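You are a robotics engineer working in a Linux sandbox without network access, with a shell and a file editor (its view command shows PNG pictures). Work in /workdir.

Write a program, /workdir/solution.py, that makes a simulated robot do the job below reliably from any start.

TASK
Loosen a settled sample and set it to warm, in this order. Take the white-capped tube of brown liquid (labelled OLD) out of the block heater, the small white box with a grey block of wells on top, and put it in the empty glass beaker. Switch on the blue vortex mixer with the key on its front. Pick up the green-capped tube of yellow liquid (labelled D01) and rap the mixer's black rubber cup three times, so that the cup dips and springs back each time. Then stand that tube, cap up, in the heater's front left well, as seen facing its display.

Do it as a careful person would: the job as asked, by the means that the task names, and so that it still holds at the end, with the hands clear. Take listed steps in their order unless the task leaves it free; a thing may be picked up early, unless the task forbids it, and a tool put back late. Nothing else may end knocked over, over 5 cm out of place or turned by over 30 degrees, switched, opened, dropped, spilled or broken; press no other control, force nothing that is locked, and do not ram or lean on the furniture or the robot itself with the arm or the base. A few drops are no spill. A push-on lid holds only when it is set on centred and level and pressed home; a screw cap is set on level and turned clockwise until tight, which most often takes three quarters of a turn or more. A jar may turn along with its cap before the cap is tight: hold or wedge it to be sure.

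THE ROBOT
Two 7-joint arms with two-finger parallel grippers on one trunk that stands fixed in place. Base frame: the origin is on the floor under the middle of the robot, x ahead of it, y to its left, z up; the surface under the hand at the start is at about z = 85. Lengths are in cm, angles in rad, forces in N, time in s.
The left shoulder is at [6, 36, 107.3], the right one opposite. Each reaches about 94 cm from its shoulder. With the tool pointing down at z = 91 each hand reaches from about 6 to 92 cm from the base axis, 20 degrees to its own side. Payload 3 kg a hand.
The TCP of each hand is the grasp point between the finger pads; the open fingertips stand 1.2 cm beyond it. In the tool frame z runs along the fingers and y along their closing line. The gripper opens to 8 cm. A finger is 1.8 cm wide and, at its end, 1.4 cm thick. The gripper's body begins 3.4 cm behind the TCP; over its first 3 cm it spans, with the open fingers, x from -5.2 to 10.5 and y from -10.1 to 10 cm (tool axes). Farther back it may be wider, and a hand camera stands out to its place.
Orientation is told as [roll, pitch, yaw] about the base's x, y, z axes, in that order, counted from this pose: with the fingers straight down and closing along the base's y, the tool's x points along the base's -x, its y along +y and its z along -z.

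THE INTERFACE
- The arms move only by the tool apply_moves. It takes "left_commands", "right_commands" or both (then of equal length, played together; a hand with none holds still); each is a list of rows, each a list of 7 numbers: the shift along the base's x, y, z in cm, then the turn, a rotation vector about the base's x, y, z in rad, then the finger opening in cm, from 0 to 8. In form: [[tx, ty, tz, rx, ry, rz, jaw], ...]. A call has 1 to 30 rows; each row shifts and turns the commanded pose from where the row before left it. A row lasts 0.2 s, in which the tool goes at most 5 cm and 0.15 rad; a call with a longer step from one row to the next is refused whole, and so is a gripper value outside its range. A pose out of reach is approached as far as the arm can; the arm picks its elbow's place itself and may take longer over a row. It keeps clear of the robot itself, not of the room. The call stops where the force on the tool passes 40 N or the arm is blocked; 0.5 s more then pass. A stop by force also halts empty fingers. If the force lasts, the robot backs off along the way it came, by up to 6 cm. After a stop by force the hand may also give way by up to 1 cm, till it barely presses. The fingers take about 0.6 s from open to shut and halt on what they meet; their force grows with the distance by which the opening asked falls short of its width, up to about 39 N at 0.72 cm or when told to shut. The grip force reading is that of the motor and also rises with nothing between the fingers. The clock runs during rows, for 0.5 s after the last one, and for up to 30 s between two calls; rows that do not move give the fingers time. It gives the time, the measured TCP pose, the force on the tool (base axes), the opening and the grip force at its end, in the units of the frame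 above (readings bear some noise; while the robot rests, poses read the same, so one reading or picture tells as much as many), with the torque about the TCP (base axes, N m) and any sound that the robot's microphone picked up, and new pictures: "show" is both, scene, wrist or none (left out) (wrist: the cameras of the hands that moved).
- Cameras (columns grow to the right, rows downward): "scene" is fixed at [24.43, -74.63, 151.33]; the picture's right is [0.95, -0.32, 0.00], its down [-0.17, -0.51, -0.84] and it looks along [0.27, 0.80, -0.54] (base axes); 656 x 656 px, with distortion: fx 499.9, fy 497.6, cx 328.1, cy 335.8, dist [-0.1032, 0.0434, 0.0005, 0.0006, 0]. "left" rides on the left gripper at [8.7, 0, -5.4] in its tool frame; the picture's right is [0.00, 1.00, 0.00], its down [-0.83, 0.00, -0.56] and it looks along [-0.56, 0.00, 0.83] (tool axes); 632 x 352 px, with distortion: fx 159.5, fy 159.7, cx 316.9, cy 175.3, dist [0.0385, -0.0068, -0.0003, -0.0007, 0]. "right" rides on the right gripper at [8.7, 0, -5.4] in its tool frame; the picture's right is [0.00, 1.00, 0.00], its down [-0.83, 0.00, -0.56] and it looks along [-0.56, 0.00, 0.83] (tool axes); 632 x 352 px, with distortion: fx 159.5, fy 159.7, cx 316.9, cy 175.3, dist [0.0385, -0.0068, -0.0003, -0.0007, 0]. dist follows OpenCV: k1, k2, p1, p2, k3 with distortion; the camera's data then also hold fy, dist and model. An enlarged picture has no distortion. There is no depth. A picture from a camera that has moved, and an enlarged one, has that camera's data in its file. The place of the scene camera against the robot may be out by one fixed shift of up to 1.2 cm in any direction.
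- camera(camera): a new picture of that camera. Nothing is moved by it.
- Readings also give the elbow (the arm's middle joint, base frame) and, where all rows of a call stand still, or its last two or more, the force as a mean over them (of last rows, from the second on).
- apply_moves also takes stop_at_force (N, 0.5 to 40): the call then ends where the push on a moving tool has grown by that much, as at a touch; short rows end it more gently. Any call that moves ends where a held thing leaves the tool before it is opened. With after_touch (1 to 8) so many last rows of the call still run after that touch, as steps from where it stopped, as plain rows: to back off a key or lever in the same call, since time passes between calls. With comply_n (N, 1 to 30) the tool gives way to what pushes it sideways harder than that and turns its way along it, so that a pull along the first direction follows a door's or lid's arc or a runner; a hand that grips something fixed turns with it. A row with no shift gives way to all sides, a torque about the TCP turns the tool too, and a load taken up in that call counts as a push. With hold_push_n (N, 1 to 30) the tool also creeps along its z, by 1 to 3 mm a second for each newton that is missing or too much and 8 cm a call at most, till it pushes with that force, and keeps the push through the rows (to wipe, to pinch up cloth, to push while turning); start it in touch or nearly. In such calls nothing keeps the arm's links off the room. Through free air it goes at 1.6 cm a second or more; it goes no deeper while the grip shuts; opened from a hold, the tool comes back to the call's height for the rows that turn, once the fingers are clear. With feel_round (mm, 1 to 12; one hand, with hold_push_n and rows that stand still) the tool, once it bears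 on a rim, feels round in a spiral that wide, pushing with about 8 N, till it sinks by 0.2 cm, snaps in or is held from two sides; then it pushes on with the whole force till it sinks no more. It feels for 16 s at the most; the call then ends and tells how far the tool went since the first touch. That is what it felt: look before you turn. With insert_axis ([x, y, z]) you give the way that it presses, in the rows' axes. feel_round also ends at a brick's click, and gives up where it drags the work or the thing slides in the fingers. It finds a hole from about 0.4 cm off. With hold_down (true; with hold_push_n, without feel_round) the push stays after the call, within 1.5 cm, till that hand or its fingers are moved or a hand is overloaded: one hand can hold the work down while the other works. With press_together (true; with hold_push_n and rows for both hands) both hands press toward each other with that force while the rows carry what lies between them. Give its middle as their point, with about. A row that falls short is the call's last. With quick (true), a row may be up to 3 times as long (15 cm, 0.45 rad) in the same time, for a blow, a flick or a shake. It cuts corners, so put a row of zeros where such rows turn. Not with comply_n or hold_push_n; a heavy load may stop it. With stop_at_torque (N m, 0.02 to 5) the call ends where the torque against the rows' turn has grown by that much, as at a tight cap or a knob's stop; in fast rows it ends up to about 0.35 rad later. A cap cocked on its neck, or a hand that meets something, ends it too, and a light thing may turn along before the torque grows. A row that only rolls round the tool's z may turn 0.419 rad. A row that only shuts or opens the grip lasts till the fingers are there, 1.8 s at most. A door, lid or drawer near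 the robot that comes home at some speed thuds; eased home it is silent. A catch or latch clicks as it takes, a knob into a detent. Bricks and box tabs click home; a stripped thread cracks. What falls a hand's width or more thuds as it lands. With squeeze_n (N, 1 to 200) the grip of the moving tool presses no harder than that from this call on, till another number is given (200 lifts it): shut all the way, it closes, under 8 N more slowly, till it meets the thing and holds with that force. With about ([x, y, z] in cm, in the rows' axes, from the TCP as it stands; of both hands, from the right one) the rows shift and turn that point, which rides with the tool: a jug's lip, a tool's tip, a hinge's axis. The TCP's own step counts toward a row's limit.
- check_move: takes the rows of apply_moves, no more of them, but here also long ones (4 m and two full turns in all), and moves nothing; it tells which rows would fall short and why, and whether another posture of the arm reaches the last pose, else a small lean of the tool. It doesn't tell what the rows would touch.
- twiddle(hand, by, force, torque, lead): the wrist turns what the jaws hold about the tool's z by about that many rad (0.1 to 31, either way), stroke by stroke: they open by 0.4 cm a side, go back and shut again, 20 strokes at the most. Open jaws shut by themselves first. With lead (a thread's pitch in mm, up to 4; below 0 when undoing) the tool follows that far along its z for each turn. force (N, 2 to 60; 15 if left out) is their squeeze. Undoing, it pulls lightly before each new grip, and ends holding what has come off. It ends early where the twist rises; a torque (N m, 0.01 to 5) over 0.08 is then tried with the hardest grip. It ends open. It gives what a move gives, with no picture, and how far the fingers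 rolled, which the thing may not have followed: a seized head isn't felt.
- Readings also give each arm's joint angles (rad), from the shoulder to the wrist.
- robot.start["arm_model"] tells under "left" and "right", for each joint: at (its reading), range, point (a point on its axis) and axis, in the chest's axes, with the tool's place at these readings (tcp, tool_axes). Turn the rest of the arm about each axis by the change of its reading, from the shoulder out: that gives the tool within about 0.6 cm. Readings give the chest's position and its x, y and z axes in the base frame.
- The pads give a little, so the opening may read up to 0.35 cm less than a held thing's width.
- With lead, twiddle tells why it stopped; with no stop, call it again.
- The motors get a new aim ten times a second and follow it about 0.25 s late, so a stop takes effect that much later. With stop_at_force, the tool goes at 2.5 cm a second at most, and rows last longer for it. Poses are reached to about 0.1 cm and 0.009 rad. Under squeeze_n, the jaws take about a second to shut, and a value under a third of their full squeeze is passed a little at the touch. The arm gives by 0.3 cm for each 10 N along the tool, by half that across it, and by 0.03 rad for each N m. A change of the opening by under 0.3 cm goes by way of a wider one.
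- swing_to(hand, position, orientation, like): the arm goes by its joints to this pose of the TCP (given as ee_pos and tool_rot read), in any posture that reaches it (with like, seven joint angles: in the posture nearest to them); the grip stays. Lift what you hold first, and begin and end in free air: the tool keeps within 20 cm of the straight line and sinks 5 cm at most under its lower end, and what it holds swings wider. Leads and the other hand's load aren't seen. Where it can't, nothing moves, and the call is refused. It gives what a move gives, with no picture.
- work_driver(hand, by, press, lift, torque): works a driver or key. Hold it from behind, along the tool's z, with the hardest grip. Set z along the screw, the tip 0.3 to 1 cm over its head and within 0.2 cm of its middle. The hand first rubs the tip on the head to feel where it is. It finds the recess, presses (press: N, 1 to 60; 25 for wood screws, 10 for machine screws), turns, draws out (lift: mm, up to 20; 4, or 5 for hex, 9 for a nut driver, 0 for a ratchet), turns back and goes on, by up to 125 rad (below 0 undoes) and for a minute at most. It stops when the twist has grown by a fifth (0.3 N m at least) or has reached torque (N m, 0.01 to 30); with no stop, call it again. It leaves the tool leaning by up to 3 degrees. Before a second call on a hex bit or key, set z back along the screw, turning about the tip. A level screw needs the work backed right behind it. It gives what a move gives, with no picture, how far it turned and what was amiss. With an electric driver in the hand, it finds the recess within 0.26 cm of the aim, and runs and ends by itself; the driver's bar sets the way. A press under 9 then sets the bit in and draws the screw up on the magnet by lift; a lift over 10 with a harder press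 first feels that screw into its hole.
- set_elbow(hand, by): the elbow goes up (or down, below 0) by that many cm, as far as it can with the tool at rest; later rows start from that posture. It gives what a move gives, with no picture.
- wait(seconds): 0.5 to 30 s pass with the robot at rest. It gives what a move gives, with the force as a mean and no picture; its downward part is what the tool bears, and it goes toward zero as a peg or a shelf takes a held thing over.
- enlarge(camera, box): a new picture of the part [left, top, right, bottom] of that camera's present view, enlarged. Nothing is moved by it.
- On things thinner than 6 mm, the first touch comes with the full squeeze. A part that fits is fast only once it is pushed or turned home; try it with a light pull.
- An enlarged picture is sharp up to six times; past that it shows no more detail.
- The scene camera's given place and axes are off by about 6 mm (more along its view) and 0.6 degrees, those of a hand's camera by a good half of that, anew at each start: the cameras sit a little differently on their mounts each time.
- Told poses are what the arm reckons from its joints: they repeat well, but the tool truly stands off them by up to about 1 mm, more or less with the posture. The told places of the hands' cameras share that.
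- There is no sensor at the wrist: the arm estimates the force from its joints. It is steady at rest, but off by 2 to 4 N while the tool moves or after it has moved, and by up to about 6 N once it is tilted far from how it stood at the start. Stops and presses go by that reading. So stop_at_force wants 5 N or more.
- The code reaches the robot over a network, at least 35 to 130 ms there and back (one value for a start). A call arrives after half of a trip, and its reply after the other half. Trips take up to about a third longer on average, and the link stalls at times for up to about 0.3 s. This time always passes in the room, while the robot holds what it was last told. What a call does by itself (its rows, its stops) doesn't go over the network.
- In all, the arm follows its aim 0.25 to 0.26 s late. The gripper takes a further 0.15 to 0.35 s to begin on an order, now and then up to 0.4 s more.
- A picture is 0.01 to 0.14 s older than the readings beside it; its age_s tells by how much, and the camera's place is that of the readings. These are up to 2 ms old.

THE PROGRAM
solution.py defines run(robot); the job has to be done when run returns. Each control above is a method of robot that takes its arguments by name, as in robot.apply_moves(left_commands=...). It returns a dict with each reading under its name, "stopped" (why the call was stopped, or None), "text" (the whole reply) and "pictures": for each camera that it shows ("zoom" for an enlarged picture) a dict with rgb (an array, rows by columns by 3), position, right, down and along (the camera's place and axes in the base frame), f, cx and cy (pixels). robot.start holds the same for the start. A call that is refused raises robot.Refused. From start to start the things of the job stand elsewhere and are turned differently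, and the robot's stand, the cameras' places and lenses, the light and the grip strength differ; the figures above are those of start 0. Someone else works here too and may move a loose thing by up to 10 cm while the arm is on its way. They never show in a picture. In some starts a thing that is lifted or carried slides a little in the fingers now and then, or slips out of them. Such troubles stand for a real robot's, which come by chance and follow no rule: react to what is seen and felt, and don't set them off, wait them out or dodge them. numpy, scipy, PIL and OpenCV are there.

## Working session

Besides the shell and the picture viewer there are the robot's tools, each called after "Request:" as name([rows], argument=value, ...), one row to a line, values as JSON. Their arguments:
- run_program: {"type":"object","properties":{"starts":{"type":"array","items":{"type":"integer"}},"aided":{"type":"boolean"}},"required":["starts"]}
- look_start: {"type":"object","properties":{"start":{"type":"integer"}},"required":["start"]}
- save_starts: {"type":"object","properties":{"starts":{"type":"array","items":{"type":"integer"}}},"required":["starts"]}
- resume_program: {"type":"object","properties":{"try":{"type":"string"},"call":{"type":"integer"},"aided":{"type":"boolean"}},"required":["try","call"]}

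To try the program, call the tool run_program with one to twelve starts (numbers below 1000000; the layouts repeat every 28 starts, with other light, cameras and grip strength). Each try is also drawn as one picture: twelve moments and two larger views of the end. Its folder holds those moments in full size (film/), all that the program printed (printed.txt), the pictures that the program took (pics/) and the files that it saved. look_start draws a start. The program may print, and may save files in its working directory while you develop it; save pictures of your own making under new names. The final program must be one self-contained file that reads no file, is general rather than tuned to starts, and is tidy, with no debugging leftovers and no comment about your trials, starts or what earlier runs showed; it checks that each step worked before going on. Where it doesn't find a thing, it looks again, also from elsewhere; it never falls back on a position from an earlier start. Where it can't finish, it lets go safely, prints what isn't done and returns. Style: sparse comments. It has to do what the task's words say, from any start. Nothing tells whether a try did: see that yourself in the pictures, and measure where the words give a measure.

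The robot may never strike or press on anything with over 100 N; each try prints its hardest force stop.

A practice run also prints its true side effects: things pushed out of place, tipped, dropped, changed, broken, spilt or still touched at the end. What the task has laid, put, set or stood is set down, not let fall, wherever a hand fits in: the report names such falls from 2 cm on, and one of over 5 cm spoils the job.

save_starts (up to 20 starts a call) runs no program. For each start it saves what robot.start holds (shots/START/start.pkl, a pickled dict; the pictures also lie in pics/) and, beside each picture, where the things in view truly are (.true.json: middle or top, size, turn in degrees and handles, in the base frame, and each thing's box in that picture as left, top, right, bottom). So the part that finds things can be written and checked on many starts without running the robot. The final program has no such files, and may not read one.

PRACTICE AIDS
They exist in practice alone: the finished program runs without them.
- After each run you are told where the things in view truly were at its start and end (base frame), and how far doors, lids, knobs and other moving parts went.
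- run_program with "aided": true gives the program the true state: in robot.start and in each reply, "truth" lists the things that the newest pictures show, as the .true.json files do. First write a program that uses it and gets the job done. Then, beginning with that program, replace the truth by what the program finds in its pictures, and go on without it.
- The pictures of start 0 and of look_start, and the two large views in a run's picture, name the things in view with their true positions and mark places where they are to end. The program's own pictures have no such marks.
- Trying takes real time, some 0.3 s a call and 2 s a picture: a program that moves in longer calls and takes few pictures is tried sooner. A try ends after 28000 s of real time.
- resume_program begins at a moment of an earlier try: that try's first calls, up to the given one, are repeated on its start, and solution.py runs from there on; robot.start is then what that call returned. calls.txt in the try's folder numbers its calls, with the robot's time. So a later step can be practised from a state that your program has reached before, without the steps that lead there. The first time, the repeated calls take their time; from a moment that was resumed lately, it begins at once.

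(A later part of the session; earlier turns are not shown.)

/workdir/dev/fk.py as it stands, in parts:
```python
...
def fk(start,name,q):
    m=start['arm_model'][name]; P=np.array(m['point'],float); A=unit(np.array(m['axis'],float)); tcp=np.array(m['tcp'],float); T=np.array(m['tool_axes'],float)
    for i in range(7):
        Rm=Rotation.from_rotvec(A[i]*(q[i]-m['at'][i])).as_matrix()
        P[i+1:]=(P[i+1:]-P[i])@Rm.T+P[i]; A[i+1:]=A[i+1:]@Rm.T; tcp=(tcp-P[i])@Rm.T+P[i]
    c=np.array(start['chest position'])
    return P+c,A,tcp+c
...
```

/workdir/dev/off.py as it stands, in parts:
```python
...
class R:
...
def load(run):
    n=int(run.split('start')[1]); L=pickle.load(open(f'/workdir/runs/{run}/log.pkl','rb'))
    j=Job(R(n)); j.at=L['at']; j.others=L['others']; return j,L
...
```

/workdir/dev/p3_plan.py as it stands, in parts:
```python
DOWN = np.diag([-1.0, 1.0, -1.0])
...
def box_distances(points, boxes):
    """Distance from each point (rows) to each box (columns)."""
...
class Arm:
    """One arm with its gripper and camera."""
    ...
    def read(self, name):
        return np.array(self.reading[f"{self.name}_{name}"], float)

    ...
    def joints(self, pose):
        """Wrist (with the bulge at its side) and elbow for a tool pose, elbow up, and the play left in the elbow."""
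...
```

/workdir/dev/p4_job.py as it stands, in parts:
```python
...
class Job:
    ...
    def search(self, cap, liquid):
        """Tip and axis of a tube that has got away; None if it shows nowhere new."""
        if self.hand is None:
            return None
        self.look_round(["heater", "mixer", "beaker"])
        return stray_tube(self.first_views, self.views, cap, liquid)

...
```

Request:
run_program(starts=[2996,2997,2998,3003,3005,3007,3008,3011,3017,3021,3022,3023])

```text
start 2996: the program ran to its end; ended at 116 s after 81 calls; force stops 0; side effects: none; picture: runs/022_start2996/film.png
truly, at the start (base frame, cm): waste tube middle [78.0, -22.5, 98.5], turned -90.0 degrees; lab beaker middle [37.8, -17.6, 89.7], turned -85.0 degrees; vortex mixer key middle [70.9, -8.5, 87.6], slid to -0.0 (shut 0.0, open 0.2); test tube middle [46.1, 5.8, 91.2], turned -90.0 degrees; vortex cup middle [78.0, -8.5, 95.5], slid to -0.0 (shut 0.0, open 0.3); front left heater well top [78.0, -22.5, 92.6], turned -90.0 degrees; cell light button middle [60.9, 29.0, 114.0], slid to -0.0 (shut 0.0, open 0.2); tube cap middle [56.0, 16.2, 96.7], turned -140.0 degrees; tube cap middle [62.0, 14.1, 96.7], turned -136.0 degrees; tube cap middle [56.0, 9.9, 96.7], turned -118.0 degrees; tube cap middle [60.0, 5.8, 96.7], turned -43.0 degrees; tube cap middle [46.1, 5.8, 96.7], turned -90.0 degrees; empty tube middle [56.0, 16.2, 91.2], turned -140.0 degrees; balance tube middle [62.0, 14.1, 91.2], turned -136.0 degrees; empty tube middle [56.0, 9.9, 91.2], turned -118.0 degrees; empty tube middle [60.0, 5.8, 91.2], turned -43.0 degrees
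truly, at the end (base frame, cm): waste tube middle [37.8, -17.8, 91.3], turned -130.0 degrees; lab beaker middle [37.8, -17.6, 89.7], turned -85.0 degrees; vortex mixer key middle [70.9, -8.5, 87.6], slid to -0.0 (shut 0.0, open 0.2); test tube middle [77.9, -22.6, 98.5], turned -126.0 degrees; vortex cup middle [78.0, -8.5, 95.5], slid to -0.0 (shut 0.0, open 0.3); front left heater well top [78.0, -22.5, 92.6], turned -90.0 degrees; spray bottle trigger middle [48.3, -62.0, 107.5], turned to -0.0 degrees (shut 0.0, open 20.0); cell light button middle [60.9, 29.0, 114.0], slid to -0.0 (shut 0.0, open 0.2); bottle cap middle [53.0, -51.0, 97.6], turned -90.0 degrees; tube cap middle [37.8, -17.8, 96.8], turned -130.0 degrees; sponge middle [31.5, -49.5, 86.6]; waste bottle middle [53.0, -51.0, 91.7], turned -90.0 degrees; spray bottle middle [52.0, -62.0, 98.5], turned 0.0 degrees; stirring rod middle [30.5, -20.0, 85.3], turned -84.0 degrees; tube cap middle [56.0, 16.2, 96.7], turned -140.0 degrees; centrifuge start key middle [62.8, -54.5, 94.0], slid to -0.0 (shut 0.0, open 0.2)
truly, parts that move: vortex mixer key slides from 0 (shut) to 2 (open) mm: -0 at the start, -0 to -0 on the way, -0 at the end; vortex cup slides from 0 (shut) to 3 (open) mm: -0 at the start, -0 to -0 on the way, -0 at the end; cell light button slides from 0 (shut) to 2 (open) mm: -0 at the start, -0 to -0 on the way, -0 at the end; heater key slides from 0 (shut) to 2 (open) mm: -0 at the start, -0 to -0 on the way, -0 at the end; spray bottle trigger turns from 0 (shut) to 20 (open) degrees: -0 at the start, -0 to -0 on the way, -0 at the end; centrifuge start key slides from 0 (shut) to 2 (open) mm: -0 at the start, -0 to -0 on the way, -0 at the end; centrifuge lid turns from 0 (shut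) to 95 (open) degrees: -0 at the start, -0 to -0 on the way, -0 at the end; dispenser plunger slides from 0 (shut) to 28 (open) mm: -0 at the start, -0 to -0 on the way, -0 at the end
All steps are done.

start 2997: the program ran to its end; ended at 103 s after 75 calls; force stops 0; side effects: none; picture: runs/022_start2997/film.png
truly, at the start (base frame, cm): waste tube middle [78.0, -22.5, 98.5], turned -90.0 degrees; lab beaker middle [40.2, -12.1, 89.7], turned -79.0 degrees; vortex mixer key middle [70.9, -8.5, 87.6], slid to -0.0 (shut 0.0, open 0.2); test tube middle [46.1, 5.8, 91.2], turned -90.0 degrees; vortex cup middle [78.0, -8.5, 95.5], slid to -0.0 (shut 0.0, open 0.3); front left heater well top [78.0, -22.5, 92.6], turned -90.0 degrees; cell light button middle [60.8, 29.0, 114.0], slid to -0.0 (shut 0.0, open 0.2); tube cap middle [56.0, 16.2, 96.7], turned -140.0 degrees; tube cap middle [62.0, 14.1, 96.7], turned -136.0 degrees; tube cap middle [56.0, 10.0, 96.7], turned -118.0 degrees; tube cap middle [60.0, 5.8, 96.7], turned -43.0 degrees; tube cap middle [46.1, 5.8, 96.7], turned -90.0 degrees; empty tube middle [56.0, 16.2, 91.2], turned -140.0 degrees; bottle cap middle [53.0, -51.0, 97.6], turned -90.0 degrees; balance tube middle [62.0, 14.1, 91.2], turned -136.0 degrees; empty tube middle [56.0, 10.0, 91.2], turned -118.0 degrees
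truly, at the end (base frame, cm): waste tube middle [40.1, -12.4, 91.3], turned -87.0 degrees; lab beaker middle [40.2, -12.1, 89.7], turned -80.0 degrees; vortex mixer key middle [70.9, -8.5, 87.6], slid to -0.0 (shut 0.0, open 0.2); test tube middle [78.1, -22.6, 98.5], turned -126.0 degrees; vortex cup middle [78.0, -8.5, 95.5], slid to -0.0 (shut 0.0, open 0.3); front left heater well top [78.0, -22.5, 92.6], turned -90.0 degrees; spray bottle trigger middle [48.3, -62.0, 107.5], turned to -0.0 degrees (shut 0.0, open 20.0); cell light button middle [60.8, 29.0, 114.0], slid to -0.0 (shut 0.0, open 0.2); bottle cap middle [53.0, -51.0, 97.6], turned -90.0 degrees; sponge middle [31.5, -49.5, 86.6]; tube cap middle [40.1, -12.4, 96.8], turned -87.0 degrees; waste bottle middle [53.0, -51.0, 91.7], turned -90.0 degrees; spray bottle middle [52.0, -62.0, 98.5], turned 0.0 degrees; tube cap middle [56.0, 16.2, 96.7], turned -140.0 degrees; stirring rod middle [30.5, -20.0, 85.3], turned -84.0 degrees; centrifuge start key middle [62.8, -54.5, 94.0], slid to -0.0 (shut 0.0, open 0.2)
truly, parts that move: vortex mixer key slides from 0 (shut) to 2 (open) mm: -0 at the start, -0 to -0 on the way, -0 at the end; vortex cup slides from 0 (shut) to 3 (open) mm: -0 at the start, -0 to -0 on the way, -0 at the end; cell light button slides from 0 (shut) to 2 (open) mm: -0 at the start, -0 to -0 on the way, -0 at the end; spray bottle trigger turns from 0 (shut) to 20 (open) degrees: -0 at the start, -0 to -0 on the way, -0 at the end; heater key slides from 0 (shut) to 2 (open) mm: -0 at the start, -0 to -0 on the way, -0 at the end; centrifuge start key slides from 0 (shut) to 2 (open) mm: -0 at the start, -0 to -0 on the way, -0 at the end; centrifuge lid turns from 0 (shut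) to 95 (open) degrees: -0 at the start, -0 to -0 on the way, -0 at the end; dispenser plunger slides from 0 (shut) to 28 (open) mm: -0 at the start, -0 to -0 on the way, -0 at the end
All steps are done.

start 2998: the program ran to its end; ended at 114 s after 79 calls; force stops 0; side effects: none; picture: runs/022_start2998/film.png
truly, at the start (base frame, cm): waste tube middle [83.0, -7.5, 98.5], turned -90.0 degrees; lab beaker middle [56.1, -15.7, 89.7], turned -61.0 degrees; vortex mixer key middle [75.9, 6.5, 87.6], slid to -0.0 (shut 0.0, open 0.2); test tube middle [51.1, 20.8, 91.2], turned -90.0 degrees; vortex cup middle [83.0, 6.5, 95.5], slid to -0.0 (shut 0.0, open 0.3); front left heater well top [83.0, -7.5, 92.6], turned -90.0 degrees; cell light button middle [65.9, 44.0, 114.0], slid to -0.0 (shut 0.0, open 0.2); tube cap middle [83.0, -7.5, 104.0], turned -90.0 degrees; stem thermometer middle [87.9, -14.5, 101.4], turned -90.0 degrees; tube cap middle [51.1, 20.8, 96.7], turned -90.0 degrees; tube cap middle [61.0, 31.2, 96.7], turned -140.0 degrees; tube cap middle [61.0, 24.9, 96.7], turned -118.0 degrees; dummy tube middle [87.6, -14.5, 98.5], turned -90.0 degrees; centrifuge lid middle [82.8, -36.0, 102.8], turned to -0.0 degrees (shut 0.0, open 95.0); bottle cap middle [58.0, -36.0, 97.6], turned -90.0 degrees; heater key middle [71.9, -15.7, 88.8], slid to -0.0 (shut 0.0, open 0.2)
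truly, at the end (base frame, cm): waste tube middle [56.1, -15.7, 91.3], turned -89.0 degrees; lab beaker middle [56.2, -15.7, 89.7], turned -61.0 degrees; vortex mixer key middle [75.9, 6.5, 87.6], slid to -0.0 (shut 0.0, open 0.2); test tube middle [83.0, -7.4, 98.5], turned -103.0 degrees; vortex cup middle [83.0, 6.5, 95.5], slid to -0.0 (shut 0.0, open 0.3); front left heater well top [83.0, -7.5, 92.6], turned -90.0 degrees; spray bottle trigger middle [53.3, -47.0, 107.5], turned to -0.0 degrees (shut 0.0, open 20.0); cell light button middle [65.9, 44.0, 114.0], slid to -0.0 (shut 0.0, open 0.2); bottle cap middle [58.0, -36.0, 97.6], turned -90.0 degrees; sponge middle [36.5, -34.5, 86.6]; spray bottle middle [57.0, -47.0, 98.5], turned 0.0 degrees; tube cap middle [61.1, 31.2, 96.7], turned -140.0 degrees; waste bottle middle [58.0, -36.0, 91.7], turned -90.0 degrees; tube cap middle [61.0, 25.0, 96.7], turned -119.0 degrees; tube cap middle [56.1, -15.7, 96.8], turned -89.0 degrees; empty tube middle [61.1, 31.2, 91.2], turned -140.0 degrees
truly, parts that move: vortex mixer key slides from 0 (shut) to 2 (open) mm: -0 at the start, -0 to -0 on the way, -0 at the end; vortex cup slides from 0 (shut) to 3 (open) mm: -0 at the start, -0 to -0 on the way, -0 at the end; cell light button slides from 0 (shut) to 2 (open) mm: -0 at the start, -0 to -0 on the way, -0 at the end; centrifuge lid turns from 0 (shut) to 95 (open) degrees: -0 at the start, -0 to -0 on the way, -0 at the end; heater key slides from 0 (shut) to 2 (open) mm: -0 at the start, -0 to -0 on the way, -0 at the end; centrifuge start key slides from 0 (shut) to 2 (open) mm: -0 at the start, -0 to -0 on the way, -0 at the end; spray bottle trigger turns from 0 (shut) to 20 (open) degrees: -0 at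 the start, -0 to -0 on the way, -0 at the end; centrifuge stop key slides from 0 (shut) to 2 (open) mm: -0 at the start, -0 to -0 on the way, -0 at the end
All steps are done.

start 3003: the program ran to its end; ended at 120 s after 81 calls; force stops 0; side effects: none; picture: runs/022_start3003/film.png
truly, at the start (base frame, cm): waste tube middle [78.0, -22.5, 98.5], turned -90.0 degrees; lab beaker middle [51.4, -41.1, 89.7], turned -39.0 degrees; vortex mixer key middle [70.9, -8.5, 87.6], slid to -0.0 (shut 0.0, open 0.2); test tube middle [46.1, 5.8, 91.2], turned -90.0 degrees; vortex cup middle [78.0, -8.5, 95.5], slid to -0.0 (shut 0.0, open 0.3); front left heater well top [78.0, -22.5, 92.6], turned -90.0 degrees; cell light button middle [60.8, 29.0, 114.0], slid to -0.0 (shut 0.0, open 0.2); tube cap middle [56.0, 16.2, 96.7], turned -140.0 degrees; tube cap middle [56.0, 10.0, 96.7], turned -118.0 degrees; tube cap middle [62.0, 14.1, 96.7], turned -136.0 degrees; tube cap middle [60.0, 5.8, 96.7], turned -43.0 degrees; tube cap middle [46.1, 5.8, 96.7], turned -90.0 degrees; empty tube middle [56.0, 16.2, 91.2], turned -140.0 degrees; empty tube middle [56.0, 10.0, 91.2], turned -118.0 degrees; balance tube middle [62.0, 14.1, 91.2], turned -136.0 degrees; bottle cap middle [53.0, -51.0, 97.6], turned -90.0 degrees
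truly, at the end (base frame, cm): waste tube middle [51.6, -41.2, 91.3], turned -148.0 degrees; lab beaker middle [51.4, -41.1, 89.7], turned -39.0 degrees; vortex mixer key middle [70.9, -8.5, 87.6], slid to -0.0 (shut 0.0, open 0.2); test tube middle [78.0, -22.6, 98.5], turned -126.0 degrees; vortex cup middle [78.0, -8.5, 95.5], slid to -0.0 (shut 0.0, open 0.3); front left heater well top [78.0, -22.5, 92.6], turned -90.0 degrees; spray bottle trigger middle [48.3, -62.0, 107.5], turned to -0.0 degrees (shut 0.0, open 20.0); cell light button middle [60.8, 29.0, 114.0], slid to -0.0 (shut 0.0, open 0.2); tube cap middle [51.6, -41.2, 96.8], turned -148.0 degrees; bottle cap middle [53.0, -51.0, 97.6], turned -90.0 degrees; sponge middle [31.5, -49.5, 86.6]; waste bottle middle [53.0, -51.0, 91.7], turned -90.0 degrees; spray bottle middle [52.0, -62.0, 98.5], turned 0.0 degrees; stirring rod middle [30.5, -20.0, 85.3], turned -84.0 degrees; tube cap middle [56.0, 16.2, 96.7], turned -140.0 degrees; centrifuge start key middle [62.8, -54.5, 94.0], slid to -0.0 (shut 0.0, open 0.2)
truly, parts that move: vortex mixer key slides from 0 (shut) to 2 (open) mm: -0 at the start, -0 to -0 on the way, -0 at the end; vortex cup slides from 0 (shut) to 3 (open) mm: -0 at the start, -0 to -0 on the way, -0 at the end; cell light button slides from 0 (shut) to 2 (open) mm: -0 at the start, -0 to -0 on the way, -0 at the end; spray bottle trigger turns from 0 (shut) to 20 (open) degrees: -0 at the start, -0 to -0 on the way, -0 at the end; heater key slides from 0 (shut) to 2 (open) mm: -0 at the start, -0 to -0 on the way, -0 at the end; centrifuge start key slides from 0 (shut) to 2 (open) mm: -0 at the start, -0 to -0 on the way, -0 at the end; centrifuge lid turns from 0 (shut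) to 95 (open) degrees: -0 at the start, -0 to -0 on the way, -0 at the end; dispenser plunger slides from 0 (shut) to 28 (open) mm: -0 at the start, -0 to -0 on the way, -0 at the end
All steps are done.

start 3005: the program ran to its end; ended at 120 s after 81 calls; force stops 0; side effects: none; picture: runs/022_start3005/film.png
truly, at the start (base frame, cm): waste tube middle [78.0, -22.5, 98.5], turned -90.0 degrees; lab beaker middle [41.5, -36.5, 89.7], turned 19.0 degrees; vortex mixer key middle [70.9, -8.5, 87.6], slid to -0.0 (shut 0.0, open 0.2); test tube middle [46.1, 5.8, 91.2], turned -90.0 degrees; vortex cup middle [78.0, -8.5, 95.5], slid to -0.0 (shut 0.0, open 0.3); front left heater well top [78.0, -22.5, 92.6], turned -90.0 degrees; cell light button middle [60.9, 29.0, 114.0], slid to -0.0 (shut 0.0, open 0.2); bottle cap middle [53.0, -51.0, 97.6], turned -90.0 degrees; tube cap middle [56.0, 16.2, 96.7], turned -140.0 degrees; tube cap middle [62.0, 14.1, 96.7], turned -136.0 degrees; tube cap middle [56.0, 9.9, 96.7], turned -118.0 degrees; tube cap middle [60.0, 5.8, 96.7], turned -43.0 degrees; spray bottle trigger middle [48.3, -62.0, 107.5], turned to -0.0 degrees (shut 0.0, open 20.0); tube cap middle [46.1, 5.8, 96.7], turned -90.0 degrees; waste bottle middle [53.0, -51.0, 91.7], turned -90.0 degrees; heater key middle [66.9, -30.7, 88.8], slid to -0.0 (shut 0.0, open 0.2)
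truly, at the end (base frame, cm): waste tube middle [41.5, -36.1, 91.3], turned -162.0 degrees; lab beaker middle [41.6, -36.5, 89.7], turned 19.0 degrees; vortex mixer key middle [70.9, -8.5, 87.6], slid to -0.0 (shut 0.0, open 0.2); test tube middle [77.9, -22.5, 98.5], turned -126.0 degrees; vortex cup middle [78.0, -8.5, 95.5], slid to -0.0 (shut 0.0, open 0.3); front left heater well top [78.0, -22.5, 92.6], turned -90.0 degrees; tube cap middle [41.5, -36.1, 96.8], turned -162.0 degrees; spray bottle trigger middle [48.3, -62.0, 107.5], turned to -0.0 degrees (shut 0.0, open 20.0); cell light button middle [60.9, 29.0, 114.0], slid to -0.0 (shut 0.0, open 0.2); bottle cap middle [53.0, -51.0, 97.6], turned -90.0 degrees; sponge middle [31.5, -49.5, 86.6]; waste bottle middle [53.0, -51.0, 91.7], turned -90.0 degrees; spray bottle middle [52.0, -62.0, 98.5], turned 0.0 degrees; stirring rod middle [30.5, -20.0, 85.3], turned -84.0 degrees; tube cap middle [56.0, 16.2, 96.7], turned -140.0 degrees; centrifuge start key middle [62.8, -54.5, 94.0], slid to -0.0 (shut 0.0, open 0.2)
truly, parts that move: vortex mixer key slides from 0 (shut) to 2 (open) mm: -0 at the start, -0 to -0 on the way, -0 at the end; vortex cup slides from 0 (shut) to 3 (open) mm: -0 at the start, -0 to -0 on the way, -0 at the end; cell light button slides from 0 (shut) to 2 (open) mm: -0 at the start, -0 to -0 on the way, -0 at the end; spray bottle trigger turns from 0 (shut) to 20 (open) degrees: -0 at the start, -0 to -0 on the way, -0 at the end; heater key slides from 0 (shut) to 2 (open) mm: -0 at the start, -0 to -0 on the way, -0 at the end; centrifuge start key slides from 0 (shut) to 2 (open) mm: -0 at the start, -0 to -0 on the way, -0 at the end; centrifuge lid turns from 0 (shut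) to 95 (open) degrees: -0 at the start, -0 to -0 on the way, -0 at the end; dispenser plunger slides from 0 (shut) to 28 (open) mm: -0 at the start, -0 to -0 on the way, -0 at the end
All steps are done.

start 3007: the program ran to its end; ended at 124 s after 81 calls; force stops 0; side effects: none; picture: runs/022_start3007/film.png
truly, at the start (base frame, cm): waste tube middle [78.0, -12.5, 98.5], turned -90.0 degrees; lab beaker middle [52.3, -19.2, 89.7], turned 60.0 degrees; vortex mixer key middle [70.9, 1.5, 87.6], slid to -0.0 (shut 0.0, open 0.2); test tube middle [46.1, 15.8, 91.2], turned -90.0 degrees; vortex cup middle [78.0, 1.5, 95.5], slid to -0.0 (shut 0.0, open 0.3); front left heater well top [78.0, -12.5, 92.6], turned -90.0 degrees; cell light button middle [60.9, 39.0, 114.0], slid to -0.0 (shut 0.0, open 0.2); tube cap middle [56.0, 19.9, 96.7], turned -118.0 degrees; tube cap middle [60.0, 15.8, 96.7], turned -43.0 degrees; tube cap middle [56.0, 26.2, 96.7], turned -140.0 degrees; tube cap middle [46.1, 15.8, 96.7], turned -90.0 degrees; tube cap middle [62.0, 24.1, 96.7], turned -136.0 degrees; tube cap middle [78.0, -12.5, 104.0], turned -90.0 degrees; stem thermometer middle [82.9, -19.5, 101.4], turned -90.0 degrees; empty tube middle [56.0, 19.9, 91.2], turned -118.0 degrees; empty tube middle [60.0, 15.8, 91.2], turned -43.0 degrees
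truly, at the end (base frame, cm): waste tube middle [52.4, -19.2, 91.3], turned -87.0 degrees; lab beaker middle [52.3, -19.2, 89.7], turned 60.0 degrees; vortex mixer key middle [70.9, 1.5, 87.6], slid to -0.0 (shut 0.0, open 0.2); test tube middle [77.9, -12.6, 98.5], turned -125.0 degrees; vortex cup middle [78.0, 1.5, 95.5], slid to -0.0 (shut 0.0, open 0.3); front left heater well top [78.0, -12.5, 92.6], turned -90.0 degrees; spray bottle trigger middle [48.3, -52.0, 107.5], turned to -0.0 degrees (shut 0.0, open 20.0); cell light button middle [60.9, 39.0, 114.0], slid to -0.0 (shut 0.0, open 0.2); bottle cap middle [53.0, -41.0, 97.6], turned -90.0 degrees; sponge middle [31.5, -39.5, 86.6]; spray bottle middle [52.0, -52.0, 98.5], turned 0.0 degrees; tube cap middle [56.0, 26.2, 96.7], turned -140.0 degrees; waste bottle middle [53.0, -41.0, 91.7], turned -90.0 degrees; tube cap middle [52.4, -19.2, 96.8], turned -87.0 degrees; tube cap middle [56.0, 19.9, 96.7], turned -118.0 degrees; empty tube middle [56.0, 26.2, 91.2], turned -140.0 degrees
truly, parts that move: vortex mixer key slides from 0 (shut) to 2 (open) mm: -0 at the start, -0 to -0 on the way, -0 at the end; vortex cup slides from 0 (shut) to 3 (open) mm: -0 at the start, -0 to -0 on the way, -0 at the end; cell light button slides from 0 (shut) to 2 (open) mm: -0 at the start, -0 to -0 on the way, -0 at the end; centrifuge lid turns from 0 (shut) to 95 (open) degrees: -0 at the start, -0 to -0 on the way, -0 at the end; spray bottle trigger turns from 0 (shut) to 20 (open) degrees: -0 at the start, -0 to -0 on the way, -0 at the end; heater key slides from 0 (shut) to 2 (open) mm: -0 at the start, -0 to -0 on the way, -0 at the end; centrifuge start key slides from 0 (shut) to 2 (open) mm: -0 at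 the start, -0 to -0 on the way, -0 at the end; centrifuge stop key slides from 0 (shut) to 2 (open) mm: -0 at the start, -0 to -0 on the way, -0 at the end
All steps are done.

start 3008: the program ran to its end; ended at 112 s after 81 calls; force stops 0; side effects: none; picture: runs/022_start3008/film.png
truly, at the start (base frame, cm): waste tube middle [78.0, -22.5, 98.5], turned -90.0 degrees; lab beaker middle [51.0, -31.9, 89.7], turned -158.0 degrees; vortex mixer key middle [70.9, -8.5, 87.6], slid to -0.0 (shut 0.0, open 0.2); test tube middle [46.1, 5.8, 91.2], turned -90.0 degrees; vortex cup middle [78.0, -8.5, 95.5], slid to -0.0 (shut 0.0, open 0.3); front left heater well top [78.0, -22.5, 92.6], turned -90.0 degrees; cell light button middle [60.8, 29.0, 114.0], slid to -0.0 (shut 0.0, open 0.2); tube cap middle [46.1, 5.8, 96.7], turned -90.0 degrees; tube cap middle [56.0, 10.0, 96.7], turned -118.0 degrees; tube cap middle [56.0, 16.2, 96.7], turned -140.0 degrees; tube cap middle [60.0, 5.8, 96.7], turned -43.0 degrees; bottle cap middle [53.0, -51.0, 97.6], turned -90.0 degrees; spray bottle trigger middle [48.3, -62.0, 107.5], turned to -0.0 degrees (shut 0.0, open 20.0); tube cap middle [62.0, 14.1, 96.7], turned -136.0 degrees; centrifuge lid middle [77.8, -51.0, 102.8], turned to -0.0 degrees (shut 0.0, open 95.0); tube cap middle [78.0, -22.5, 104.0], turned -90.0 degrees
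truly, at the end (base frame, cm): waste tube middle [50.9, -31.8, 91.3], turned -95.0 degrees; lab beaker middle [51.0, -31.9, 89.7], turned -158.0 degrees; vortex mixer key middle [70.9, -8.5, 87.6], slid to -0.0 (shut 0.0, open 0.2); test tube middle [77.9, -22.5, 98.5], turned -126.0 degrees; vortex cup middle [78.0, -8.5, 95.5], slid to -0.0 (shut 0.0, open 0.3); front left heater well top [78.0, -22.5, 92.6], turned -90.0 degrees; spray bottle trigger middle [48.3, -62.0, 107.5], turned to -0.0 degrees (shut 0.0, open 20.0); cell light button middle [60.8, 29.0, 114.0], slid to -0.0 (shut 0.0, open 0.2); tube cap middle [50.9, -31.8, 96.8], turned -95.0 degrees; bottle cap middle [53.0, -51.0, 97.6], turned -90.0 degrees; sponge middle [31.5, -49.5, 86.6]; waste bottle middle [53.0, -51.0, 91.7], turned -90.0 degrees; spray bottle middle [52.0, -62.0, 98.5], turned 0.0 degrees; tube cap middle [56.0, 16.2, 96.7], turned -140.0 degrees; stirring rod middle [30.5, -20.0, 85.3], turned -84.0 degrees; centrifuge start key middle [62.8, -54.5, 94.0], slid to -0.0 (shut 0.0, open 0.2)
truly, parts that move: vortex mixer key slides from 0 (shut) to 2 (open) mm: -0 at the start, -0 to -0 on the way, -0 at the end; vortex cup slides from 0 (shut) to 3 (open) mm: -0 at the start, -0 to -0 on the way, -0 at the end; cell light button slides from 0 (shut) to 2 (open) mm: -0 at the start, -0 to -0 on the way, -0 at the end; spray bottle trigger turns from 0 (shut) to 20 (open) degrees: -0 at the start, -0 to -0 on the way, -0 at the end; centrifuge lid turns from 0 (shut) to 95 (open) degrees: -0 at the start, -0 to -0 on the way, -0 at the end; centrifuge start key slides from 0 (shut) to 2 (open) mm: -0 at the start, -0 to -0 on the way, -0 at the end; centrifuge stop key slides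 from 0 (shut) to 2 (open) mm: -0 at the start, -0 to -0 on the way, -0 at the end; heater key slides from 0 (shut) to 2 (open) mm: -0 at the start, -0 to -0 on the way, -0 at the end
All steps are done.

start 3011: the program ran to its end; ended at 104 s after 75 calls; force stops 0; side effects: none; picture: runs/022_start3011/film.png
truly, at the start (base frame, cm): waste tube middle [78.0, -22.5, 98.5], turned -90.0 degrees; lab beaker middle [39.8, -28.0, 89.7], turned 52.0 degrees; vortex mixer key middle [70.9, -8.5, 87.6], slid to -0.0 (shut 0.0, open 0.2); test tube middle [46.1, 5.8, 91.2], turned -90.0 degrees; vortex cup middle [78.0, -8.5, 95.5], slid to -0.0 (shut 0.0, open 0.3); front left heater well top [78.0, -22.5, 92.6], turned -90.0 degrees; cell light button middle [60.8, 29.0, 114.0], slid to -0.0 (shut 0.0, open 0.2); tube cap middle [62.0, 14.1, 96.7], turned -136.0 degrees; tube cap middle [56.0, 16.2, 96.7], turned -140.0 degrees; tube cap middle [60.0, 5.8, 96.7], turned -43.0 degrees; tube cap middle [56.0, 10.0, 96.7], turned -118.0 degrees; balance tube middle [62.0, 14.1, 91.2], turned -136.0 degrees; empty tube middle [56.0, 16.2, 91.2], turned -140.0 degrees; empty tube middle [60.0, 5.8, 91.2], turned -43.0 degrees; tube cap middle [78.0, -22.5, 104.0], turned -90.0 degrees; empty tube middle [56.0, 10.0, 91.2], turned -118.0 degrees
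truly, at the end (base frame, cm): waste tube middle [40.0, -27.7, 91.3], turned -178.0 degrees; lab beaker middle [39.8, -28.0, 89.7], turned 52.0 degrees; vortex mixer key middle [70.9, -8.5, 87.6], slid to -0.0 (shut 0.0, open 0.2); test tube middle [78.0, -22.6, 98.5], turned -126.0 degrees; vortex cup middle [78.0, -8.5, 95.5], slid to -0.0 (shut 0.0, open 0.3); front left heater well top [78.0, -22.5, 92.6], turned -90.0 degrees; tube cap middle [40.0, -27.7, 96.8], turned -178.0 degrees; spray bottle trigger middle [48.3, -62.0, 107.5], turned to -0.0 degrees (shut 0.0, open 20.0); cell light button middle [60.8, 29.0, 114.0], slid to -0.0 (shut 0.0, open 0.2); bottle cap middle [53.0, -51.0, 97.6], turned -90.0 degrees; sponge middle [31.5, -49.5, 86.6]; waste bottle middle [53.0, -51.0, 91.7], turned -90.0 degrees; spray bottle middle [52.0, -62.0, 98.5], turned 0.0 degrees; stirring rod middle [30.5, -20.0, 85.3], turned -84.0 degrees; tube cap middle [56.0, 16.2, 96.7], turned -140.0 degrees; centrifuge start key middle [62.8, -54.5, 94.0], slid to -0.0 (shut 0.0, open 0.2)
truly, parts that move: vortex mixer key slides from 0 (shut) to 2 (open) mm: -0 at the start, -0 to -0 on the way, -0 at the end; vortex cup slides from 0 (shut) to 3 (open) mm: -0 at the start, -0 to -0 on the way, -0 at the end; cell light button slides from 0 (shut) to 2 (open) mm: -0 at the start, -0 to -0 on the way, -0 at the end; centrifuge lid turns from 0 (shut) to 95 (open) degrees: -0 at the start, -0 to -0 on the way, -0 at the end; spray bottle trigger turns from 0 (shut) to 20 (open) degrees: -0 at the start, -0 to -0 on the way, -0 at the end; heater key slides from 0 (shut) to 2 (open) mm: -0 at the start, -0 to -0 on the way, -0 at the end; centrifuge start key slides from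 0 (shut) to 2 (open) mm: -0 at the start, -0 to -0 on the way, -0 at the end; dispenser plunger slides from 0 (shut) to 28 (open) mm: -0 at the start, -0 to -0 on the way, -0 at the end
All steps are done.

start 3017: the program ran to its end; ended at 127 s after 81 calls; force stops 0; side effects: none; picture: runs/022_start3017/film.png
truly, at the start (base frame, cm): waste tube middle [83.0, -17.5, 98.5], turned -90.0 degrees; lab beaker middle [50.8, -1.6, 89.7], turned -83.0 degrees; vortex mixer key middle [75.9, -3.5, 87.6], slid to -0.0 (shut 0.0, open 0.2); test tube middle [51.1, 10.8, 91.2], turned -90.0 degrees; vortex cup middle [83.0, -3.5, 95.5], slid to -0.0 (shut 0.0, open 0.3); front left heater well top [83.0, -17.5, 92.6], turned -90.0 degrees; cell light button middle [65.8, 34.0, 114.0], slid to -0.0 (shut 0.0, open 0.2); tube cap middle [61.0, 15.0, 96.7], turned -118.0 degrees; tube cap middle [61.0, 21.2, 96.7], turned -140.0 degrees; tube cap middle [65.0, 10.8, 96.7], turned -43.0 degrees; tube cap middle [67.0, 19.1, 96.7], turned -136.0 degrees; tube cap middle [51.1, 10.8, 96.7], turned -90.0 degrees; empty tube middle [61.0, 15.0, 91.2], turned -118.0 degrees; empty tube middle [61.0, 21.2, 91.2], turned -140.0 degrees; empty tube middle [65.0, 10.8, 91.2], turned -43.0 degrees; balance tube middle [67.0, 19.1, 91.2], turned -136.0 degrees
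truly, at the end (base frame, cm): waste tube middle [50.8, -2.0, 91.3], turned -66.0 degrees; lab beaker middle [50.8, -1.7, 89.7], turned -83.0 degrees; vortex mixer key middle [75.9, -3.5, 87.6], slid to -0.0 (shut 0.0, open 0.2); test tube middle [83.0, -17.6, 98.5], turned -122.0 degrees; vortex cup middle [83.0, -3.5, 95.5], slid to -0.0 (shut 0.0, open 0.3); front left heater well top [83.0, -17.5, 92.6], turned -90.0 degrees; spray bottle trigger middle [53.3, -57.0, 107.5], turned to -0.0 degrees (shut 0.0, open 20.0); cell light button middle [65.8, 34.0, 114.0], slid to -0.0 (shut 0.0, open 0.2); bottle cap middle [58.0, -46.0, 97.6], turned -90.0 degrees; sponge middle [36.5, -44.5, 86.6]; spray bottle middle [57.0, -57.0, 98.5], turned 0.0 degrees; waste bottle middle [58.0, -46.0, 91.7], turned -90.0 degrees; tube cap middle [61.0, 21.2, 96.7], turned -140.0 degrees
truly, parts that move: vortex mixer key slides from 0 (shut) to 2 (open) mm: -0 at the start, -0 to -0 on the way, -0 at the end; vortex cup slides from 0 (shut) to 3 (open) mm: -0 at the start, -0 to -0 on the way, -0 at the end; cell light button slides from 0 (shut) to 2 (open) mm: -0 at the start, -0 to -0 on the way, -0 at the end; spray bottle trigger turns from 0 (shut) to 20 (open) degrees: -0 at the start, -0 to -0 on the way, -0 at the end; heater key slides from 0 (shut) to 2 (open) mm: -0 at the start, -0 to -0 on the way, -0 at the end; centrifuge start key slides from 0 (shut) to 2 (open) mm: -0 at the start, -0 to -0 on the way, -0 at the end; centrifuge lid turns from 0 (shut) to 95 (open) degrees: -0 at the start, -0 to -0 on the way, -0 at the end; centrifuge stop key slides from 0 (shut) to 2 (open) mm: -0 at the start, -0 to -0 on the way, -0 at the end
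All steps are done.

start 3021: the program ran to its end; ended at 121 s after 82 calls; force stops 0; side effects: none; picture: runs/022_start3021/film.png
truly, at the start (base frame, cm): waste tube middle [78.0, -22.5, 98.5], turned -90.0 degrees; lab beaker middle [37.8, -28.1, 89.7], turned -88.0 degrees; vortex mixer key middle [70.9, -8.5, 87.6], slid to -0.0 (shut 0.0, open 0.2); test tube middle [46.1, 5.8, 91.2], turned -90.0 degrees; vortex cup middle [78.0, -8.5, 95.5], slid to -0.0 (shut 0.0, open 0.3); front left heater well top [78.0, -22.5, 92.6], turned -90.0 degrees; cell light button middle [60.8, 29.0, 114.0], slid to -0.0 (shut 0.0, open 0.2); tube cap middle [56.0, 10.0, 96.7], turned -118.0 degrees; tube cap middle [56.0, 16.2, 96.7], turned -140.0 degrees; tube cap middle [46.1, 5.8, 96.7], turned -90.0 degrees; tube cap middle [62.0, 14.1, 96.7], turned -136.0 degrees; tube cap middle [60.0, 5.8, 96.7], turned -43.0 degrees; empty tube middle [56.0, 10.0, 91.2], turned -118.0 degrees; empty tube middle [56.0, 16.2, 91.2], turned -140.0 degrees; balance tube middle [62.0, 14.1, 91.2], turned -136.0 degrees; empty tube middle [60.0, 5.8, 91.2], turned -43.0 degrees
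truly, at the end (base frame, cm): waste tube middle [37.8, -28.3, 91.3], turned -177.0 degrees; lab beaker middle [37.8, -28.1, 89.7], turned -88.0 degrees; vortex mixer key middle [70.9, -8.5, 87.6], slid to -0.0 (shut 0.0, open 0.2); test tube middle [78.0, -22.6, 98.5], turned -126.0 degrees; vortex cup middle [78.0, -8.5, 95.5], slid to -0.0 (shut 0.0, open 0.3); front left heater well top [78.0, -22.5, 92.6], turned -90.0 degrees; tube cap middle [37.8, -28.3, 96.8], turned -177.0 degrees; spray bottle trigger middle [48.3, -62.0, 107.5], turned to -0.0 degrees (shut 0.0, open 20.0); cell light button middle [60.8, 29.0, 114.0], slid to -0.0 (shut 0.0, open 0.2); bottle cap middle [53.0, -51.0, 97.6], turned -90.0 degrees; sponge middle [31.5, -49.5, 86.6]; waste bottle middle [53.0, -51.0, 91.7], turned -90.0 degrees; spray bottle middle [52.0, -62.0, 98.5], turned 0.0 degrees; stirring rod middle [30.5, -20.0, 85.3], turned -84.0 degrees; tube cap middle [56.0, 16.2, 96.7], turned -140.0 degrees; centrifuge start key middle [62.8, -54.5, 94.0], slid to -0.0 (shut 0.0, open 0.2)
truly, parts that move: vortex mixer key slides from 0 (shut) to 2 (open) mm: -0 at the start, -0 to -0 on the way, -0 at the end; vortex cup slides from 0 (shut) to 3 (open) mm: -0 at the start, -0 to -0 on the way, -0 at the end; cell light button slides from 0 (shut) to 2 (open) mm: -0 at the start, -0 to -0 on the way, -0 at the end; spray bottle trigger turns from 0 (shut) to 20 (open) degrees: -0 at the start, -0 to -0 on the way, -0 at the end; heater key slides from 0 (shut) to 2 (open) mm: -0 at the start, -0 to -0 on the way, -0 at the end; centrifuge start key slides from 0 (shut) to 2 (open) mm: -0 at the start, -0 to -0 on the way, -0 at the end; centrifuge lid turns from 0 (shut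) to 95 (open) degrees: -0 at the start, -0 to -0 on the way, -0 at the end; dispenser plunger slides from 0 (shut) to 28 (open) mm: -0 at the start, -0 to -0 on the way, -0 at the end
All steps are done.

start 3022: the program ran to its end; ended at 99 s after 75 calls; force stops 0; side effects: none; picture: runs/022_start3022/film.png
truly, at the start (base frame, cm): waste tube middle [78.0, -27.5, 98.5], turned -90.0 degrees; lab beaker middle [42.1, -29.9, 89.7], turned -65.0 degrees; vortex mixer key middle [70.9, -13.5, 87.6], slid to -0.0 (shut 0.0, open 0.2); test tube middle [46.1, 0.8, 91.2], turned -90.0 degrees; vortex cup middle [78.0, -13.5, 95.5], slid to -0.0 (shut 0.0, open 0.3); front left heater well top [78.0, -27.5, 92.6], turned -90.0 degrees; cell light button middle [60.9, 24.0, 114.0], slid to -0.0 (shut 0.0, open 0.2); tube cap middle [56.0, 11.2, 96.7], turned -140.0 degrees; tube cap middle [62.0, 9.1, 96.7], turned -136.0 degrees; tube cap middle [56.0, 4.9, 96.7], turned -118.0 degrees; tube cap middle [60.0, 0.8, 96.7], turned -43.0 degrees; bottle cap middle [53.0, -56.0, 97.6], turned -90.0 degrees; tube cap middle [46.1, 0.8, 96.7], turned -90.0 degrees; empty tube middle [56.0, 11.2, 91.2], turned -140.0 degrees; spray bottle trigger middle [48.3, -67.0, 107.5], turned to -0.0 degrees (shut 0.0, open 20.0); balance tube middle [62.0, 9.1, 91.2], turned -136.0 degrees
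truly, at the end (base frame, cm): waste tube middle [42.2, -30.2, 91.3], turned -148.0 degrees; lab beaker middle [42.1, -30.0, 89.7], turned -66.0 degrees; vortex mixer key middle [70.9, -13.5, 87.6], slid to -0.0 (shut 0.0, open 0.2); test tube middle [77.9, -27.6, 98.5], turned -125.0 degrees; vortex cup middle [78.0, -13.5, 95.5], slid to -0.0 (shut 0.0, open 0.3); front left heater well top [78.0, -27.5, 92.6], turned -90.0 degrees; tube cap middle [42.2, -30.2, 96.8], turned -148.0 degrees; cell light button middle [60.9, 24.0, 114.0], slid to -0.0 (shut 0.0, open 0.2); spray bottle trigger middle [48.3, -67.0, 107.5], turned to -0.0 degrees (shut 0.0, open 20.0); bottle cap middle [53.0, -56.0, 97.6], turned -90.0 degrees; sponge middle [31.5, -54.5, 86.6]; stirring rod middle [30.5, -25.0, 85.3], turned -84.0 degrees; waste bottle middle [53.0, -56.0, 91.7], turned -90.0 degrees; spray bottle middle [52.0, -67.0, 98.5], turned 0.0 degrees
truly, parts that move: vortex mixer key slides from 0 (shut) to 2 (open) mm: -0 at the start, -0 to -0 on the way, -0 at the end; vortex cup slides from 0 (shut) to 3 (open) mm: -0 at the start, -0 to -0 on the way, -0 at the end; cell light button slides from 0 (shut) to 2 (open) mm: -0 at the start, -0 to -0 on the way, -0 at the end; spray bottle trigger turns from 0 (shut) to 20 (open) degrees: -0 at the start, -0 to -0 on the way, -0 at the end; heater key slides from 0 (shut) to 2 (open) mm: -0 at the start, -0 to -0 on the way, -0 at the end; centrifuge start key slides from 0 (shut) to 2 (open) mm: -0 at the start, -0 to -0 on the way, -0 at the end; centrifuge lid turns from 0 (shut) to 95 (open) degrees: -0 at the start, -0 to -0 on the way, -0 at the end; dispenser plunger slides from 0 (shut) to 28 (open) mm: -0 at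 the start, -0 to -0 on the way, -0 at the end
All steps are done.

start 3023: the program ran to its end; ended at 115 s after 81 calls; force stops 0; side effects: none; picture: runs/022_start3023/film.png
truly, at the start (base frame, cm): waste tube middle [83.0, -7.5, 98.5], turned -90.0 degrees; lab beaker middle [52.2, -4.2, 89.7], turned 138.0 degrees; vortex mixer key middle [75.9, 6.5, 87.6], slid to -0.0 (shut 0.0, open 0.2); test tube middle [51.1, 20.8, 91.2], turned -90.0 degrees; vortex cup middle [83.0, 6.5, 95.5], slid to -0.0 (shut 0.0, open 0.3); front left heater well top [83.0, -7.5, 92.6], turned -90.0 degrees; tube cap middle [51.1, 20.8, 96.7], turned -90.0 degrees; bottle cap middle [58.0, -36.0, 97.6], turned -90.0 degrees; cell light button middle [65.9, 44.0, 114.0], slid to -0.0 (shut 0.0, open 0.2); tube cap middle [61.0, 24.9, 96.7], turned -118.0 degrees; tube cap middle [61.0, 31.2, 96.7], turned -140.0 degrees; centrifuge lid middle [82.8, -36.0, 102.8], turned to -0.0 degrees (shut 0.0, open 95.0); spray bottle trigger middle [53.3, -47.0, 107.5], turned to -0.0 degrees (shut 0.0, open 20.0); centrifuge start key middle [67.8, -39.5, 94.0], slid to -0.0 (shut 0.0, open 0.2); tube cap middle [65.0, 20.8, 96.7], turned -43.0 degrees; stem thermometer middle [87.9, -14.5, 101.4], turned -90.0 degrees
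truly, at the end (base frame, cm): waste tube middle [52.1, -4.2, 91.3], turned -76.0 degrees; lab beaker middle [52.3, -4.2, 89.7], turned 138.0 degrees; vortex mixer key middle [75.9, 6.5, 87.6], slid to -0.0 (shut 0.0, open 0.2); test tube middle [82.9, -7.5, 98.5], turned -111.0 degrees; vortex cup middle [83.0, 6.5, 95.5], slid to -0.0 (shut 0.0, open 0.3); front left heater well top [83.0, -7.5, 92.6], turned -90.0 degrees; spray bottle trigger middle [53.3, -47.0, 107.5], turned to -0.0 degrees (shut 0.0, open 20.0); cell light button middle [65.9, 44.0, 114.0], slid to -0.0 (shut 0.0, open 0.2); bottle cap middle [58.0, -36.0, 97.6], turned -90.0 degrees; sponge middle [36.5, -34.5, 86.6]; spray bottle middle [57.0, -47.0, 98.5], turned 0.0 degrees; tube cap middle [61.0, 31.2, 96.7], turned -140.0 degrees; tube cap middle [61.0, 24.9, 96.7], turned -118.0 degrees; waste bottle middle [58.0, -36.0, 91.7], turned -90.0 degrees; empty tube middle [61.0, 31.2, 91.2], turned -140.0 degrees
truly, parts that move: vortex mixer key slides from 0 (shut) to 2 (open) mm: -0 at the start, -0 to -0 on the way, -0 at the end; vortex cup slides from 0 (shut) to 3 (open) mm: -0 at the start, -0 to -0 on the way, -0 at the end; cell light button slides from 0 (shut) to 2 (open) mm: -0 at the start, -0 to -0 on the way, -0 at the end; centrifuge lid turns from 0 (shut) to 95 (open) degrees: -0 at the start, -0 to -0 on the way, -0 at the end; spray bottle trigger turns from 0 (shut) to 20 (open) degrees: -0 at the start, -0 to -0 on the way, -0 at the end; centrifuge start key slides from 0 (shut) to 2 (open) mm: -0 at the start, -0 to -0 on the way, -0 at the end; centrifuge stop key slides from 0 (shut) to 2 (open) mm: -0 at the start, -0 to -0 on the way, -0 at the end; heater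 key slides from 0 (shut) to 2 (open) mm: -0 at the start, -0 to -0 on the way, -0 at the end
All steps are done.
```

```bash
cd /workdir/dev; cat > a3.py <<'E'
from fk import *
import sys,re
for d in sorted(glob.glob(f'../runs/{sys.argv[1]}*/log.pkl')):
    run=d.split('/')[2]; n=int(run.split('start')[1]); L=pickle.load(open(d,'rb')); st=R(n).start
    worst=(99,);lim=(9,);err=(0,)
    for e in L['arm']:
        P,A,tcp=fk(st,e['h'],e['q']); rg=np.array(st['arm_model'][e['h']]['range'])
        m=np.minimum(e['q']-rg[:,0],rg[:,1]-e['q'])
        if m.min()<lim[0]: lim=(round(float(m.min()),2),int(m.argmin()),e['n'],e['who'][1])
        if not e['boxes']: continue
        b=P[4]-8.5*A[5]
        pts=np.vstack([np.linspace(b,P[3],6),np.linspace(P[4],P[3],6)])
        g=box_distances(pts,e['boxes']).min()-5.3
        if g<worst[0]: worst=(round(float(g),1),e['h'],e['n'],e['who'][1])
        a=Arm(R(n),e['h']); w=a.joints((np.array(e['pos']),Rotation.from_euler('xyz',e['rot']).as_matrix()@DOWN))[0]
        if b[2]<112 and w[1][2]-b[2]>err[0]: err=(round(float(w[1][2]-b[2]),1),round(float(np.linalg.norm(w[1]-b)),1),e['h'],e['n'])
    t=open(d.replace('pkl','txt')).read()
    cl=[(re.search(r"\['(\w+)'",l)[1],l.count('click')) for l in t.split('\n') if 'click' in l]
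    print(run,n%28,'gap',worst,'lim',lim,'err',err,[c[0][0]+str(c[1]) for c in cl],re.findall(r'lamp_lit -> (\w)',t),'thud' in t)
E
python3 a3.py 022
```

```text
022_start2996 0 gap (2.8, 'left', 47, 'attempt') lim (0.14, 3, 35, 'discard_old') err (1.3, 4.6, 'right', 57) ['s1', 'r1', 'r1', 'r1'] ['F', 'T'] False
022_start2997 1 gap (5.9, 'right', 51, 'grasp') lim (0.12, 3, 38, 'discard_old') err (0,) ['s1', 'r1', 'r1', 'r1'] ['F', 'T'] False
022_start2998 2 gap (1.4, 'left', 47, 'travel') lim (0.13, 3, 53, 'grasp') err (7.0, 13.1, 'left', 53) ['s1', 'r1', 'r1', 'r1'] ['F', 'T'] False
022_start3003 7 gap (2.9, 'left', 47, 'attempt') lim (0.21, 6, 36, 'discard_old') err (0.8, 2.7, 'right', 57) ['s1', 'r1', 'r1', 'r1'] ['F', 'T'] False
022_start3005 9 gap (2.8, 'left', 47, 'attempt') lim (0.13, 3, 35, 'discard_old') err (1.2, 4.2, 'right', 56) ['s1', 'r1', 'r1', 'r1'] ['F', 'T'] False
022_start3007 11 gap (1.9, 'left', 47, 'attempt') lim (0.31, 3, 34, 'discard_old') err (0,) ['s1', 'r1', 'r1', 'r1'] ['F', 'T'] False
022_start3008 12 gap (3.0, 'left', 47, 'attempt') lim (0.18, 3, 35, 'discard_old') err (0,) ['s1', 'r1', 'r1', 'r1'] ['F', 'T'] False
022_start3011 15 gap (6.7, 'right', 68, 'stand_in_well') lim (-0.01, 6, 31, 'travel') err (0,) ['s1', 'r1', 'r1', 'r1'] ['F', 'T'] False
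022_start3017 21 gap (1.8, 'left', 47, 'attempt') lim (0.51, 3, 5, 'survey') err (0.0, 2.2, 'left', 47) ['s1', 'r1', 'r1', 'r1'] ['F', 'T'] False
022_start3021 25 gap (2.9, 'left', 46, 'travel') lim (0.0, 6, 34, 'discard_old') err (0.6, 2.0, 'right', 57) ['s1', 'r1', 'r1', 'r1'] ['F', 'T'] False
022_start3022 26 gap (8.4, 'right', 50, 'grasp') lim (0.16, 3, 36, 'discard_old') err (0.1, 0.2, 'right', 50) ['s1', 'r1', 'r1', 'r1'] ['F', 'T'] False
022_start3023 27 gap (1.5, 'left', 46, 'travel') lim (0.51, 3, 5, 'survey') err (1.1, 4.0, 'left', 46) ['s1', 'r1', 'r1', 'r1'] ['F', 'T'] False
```

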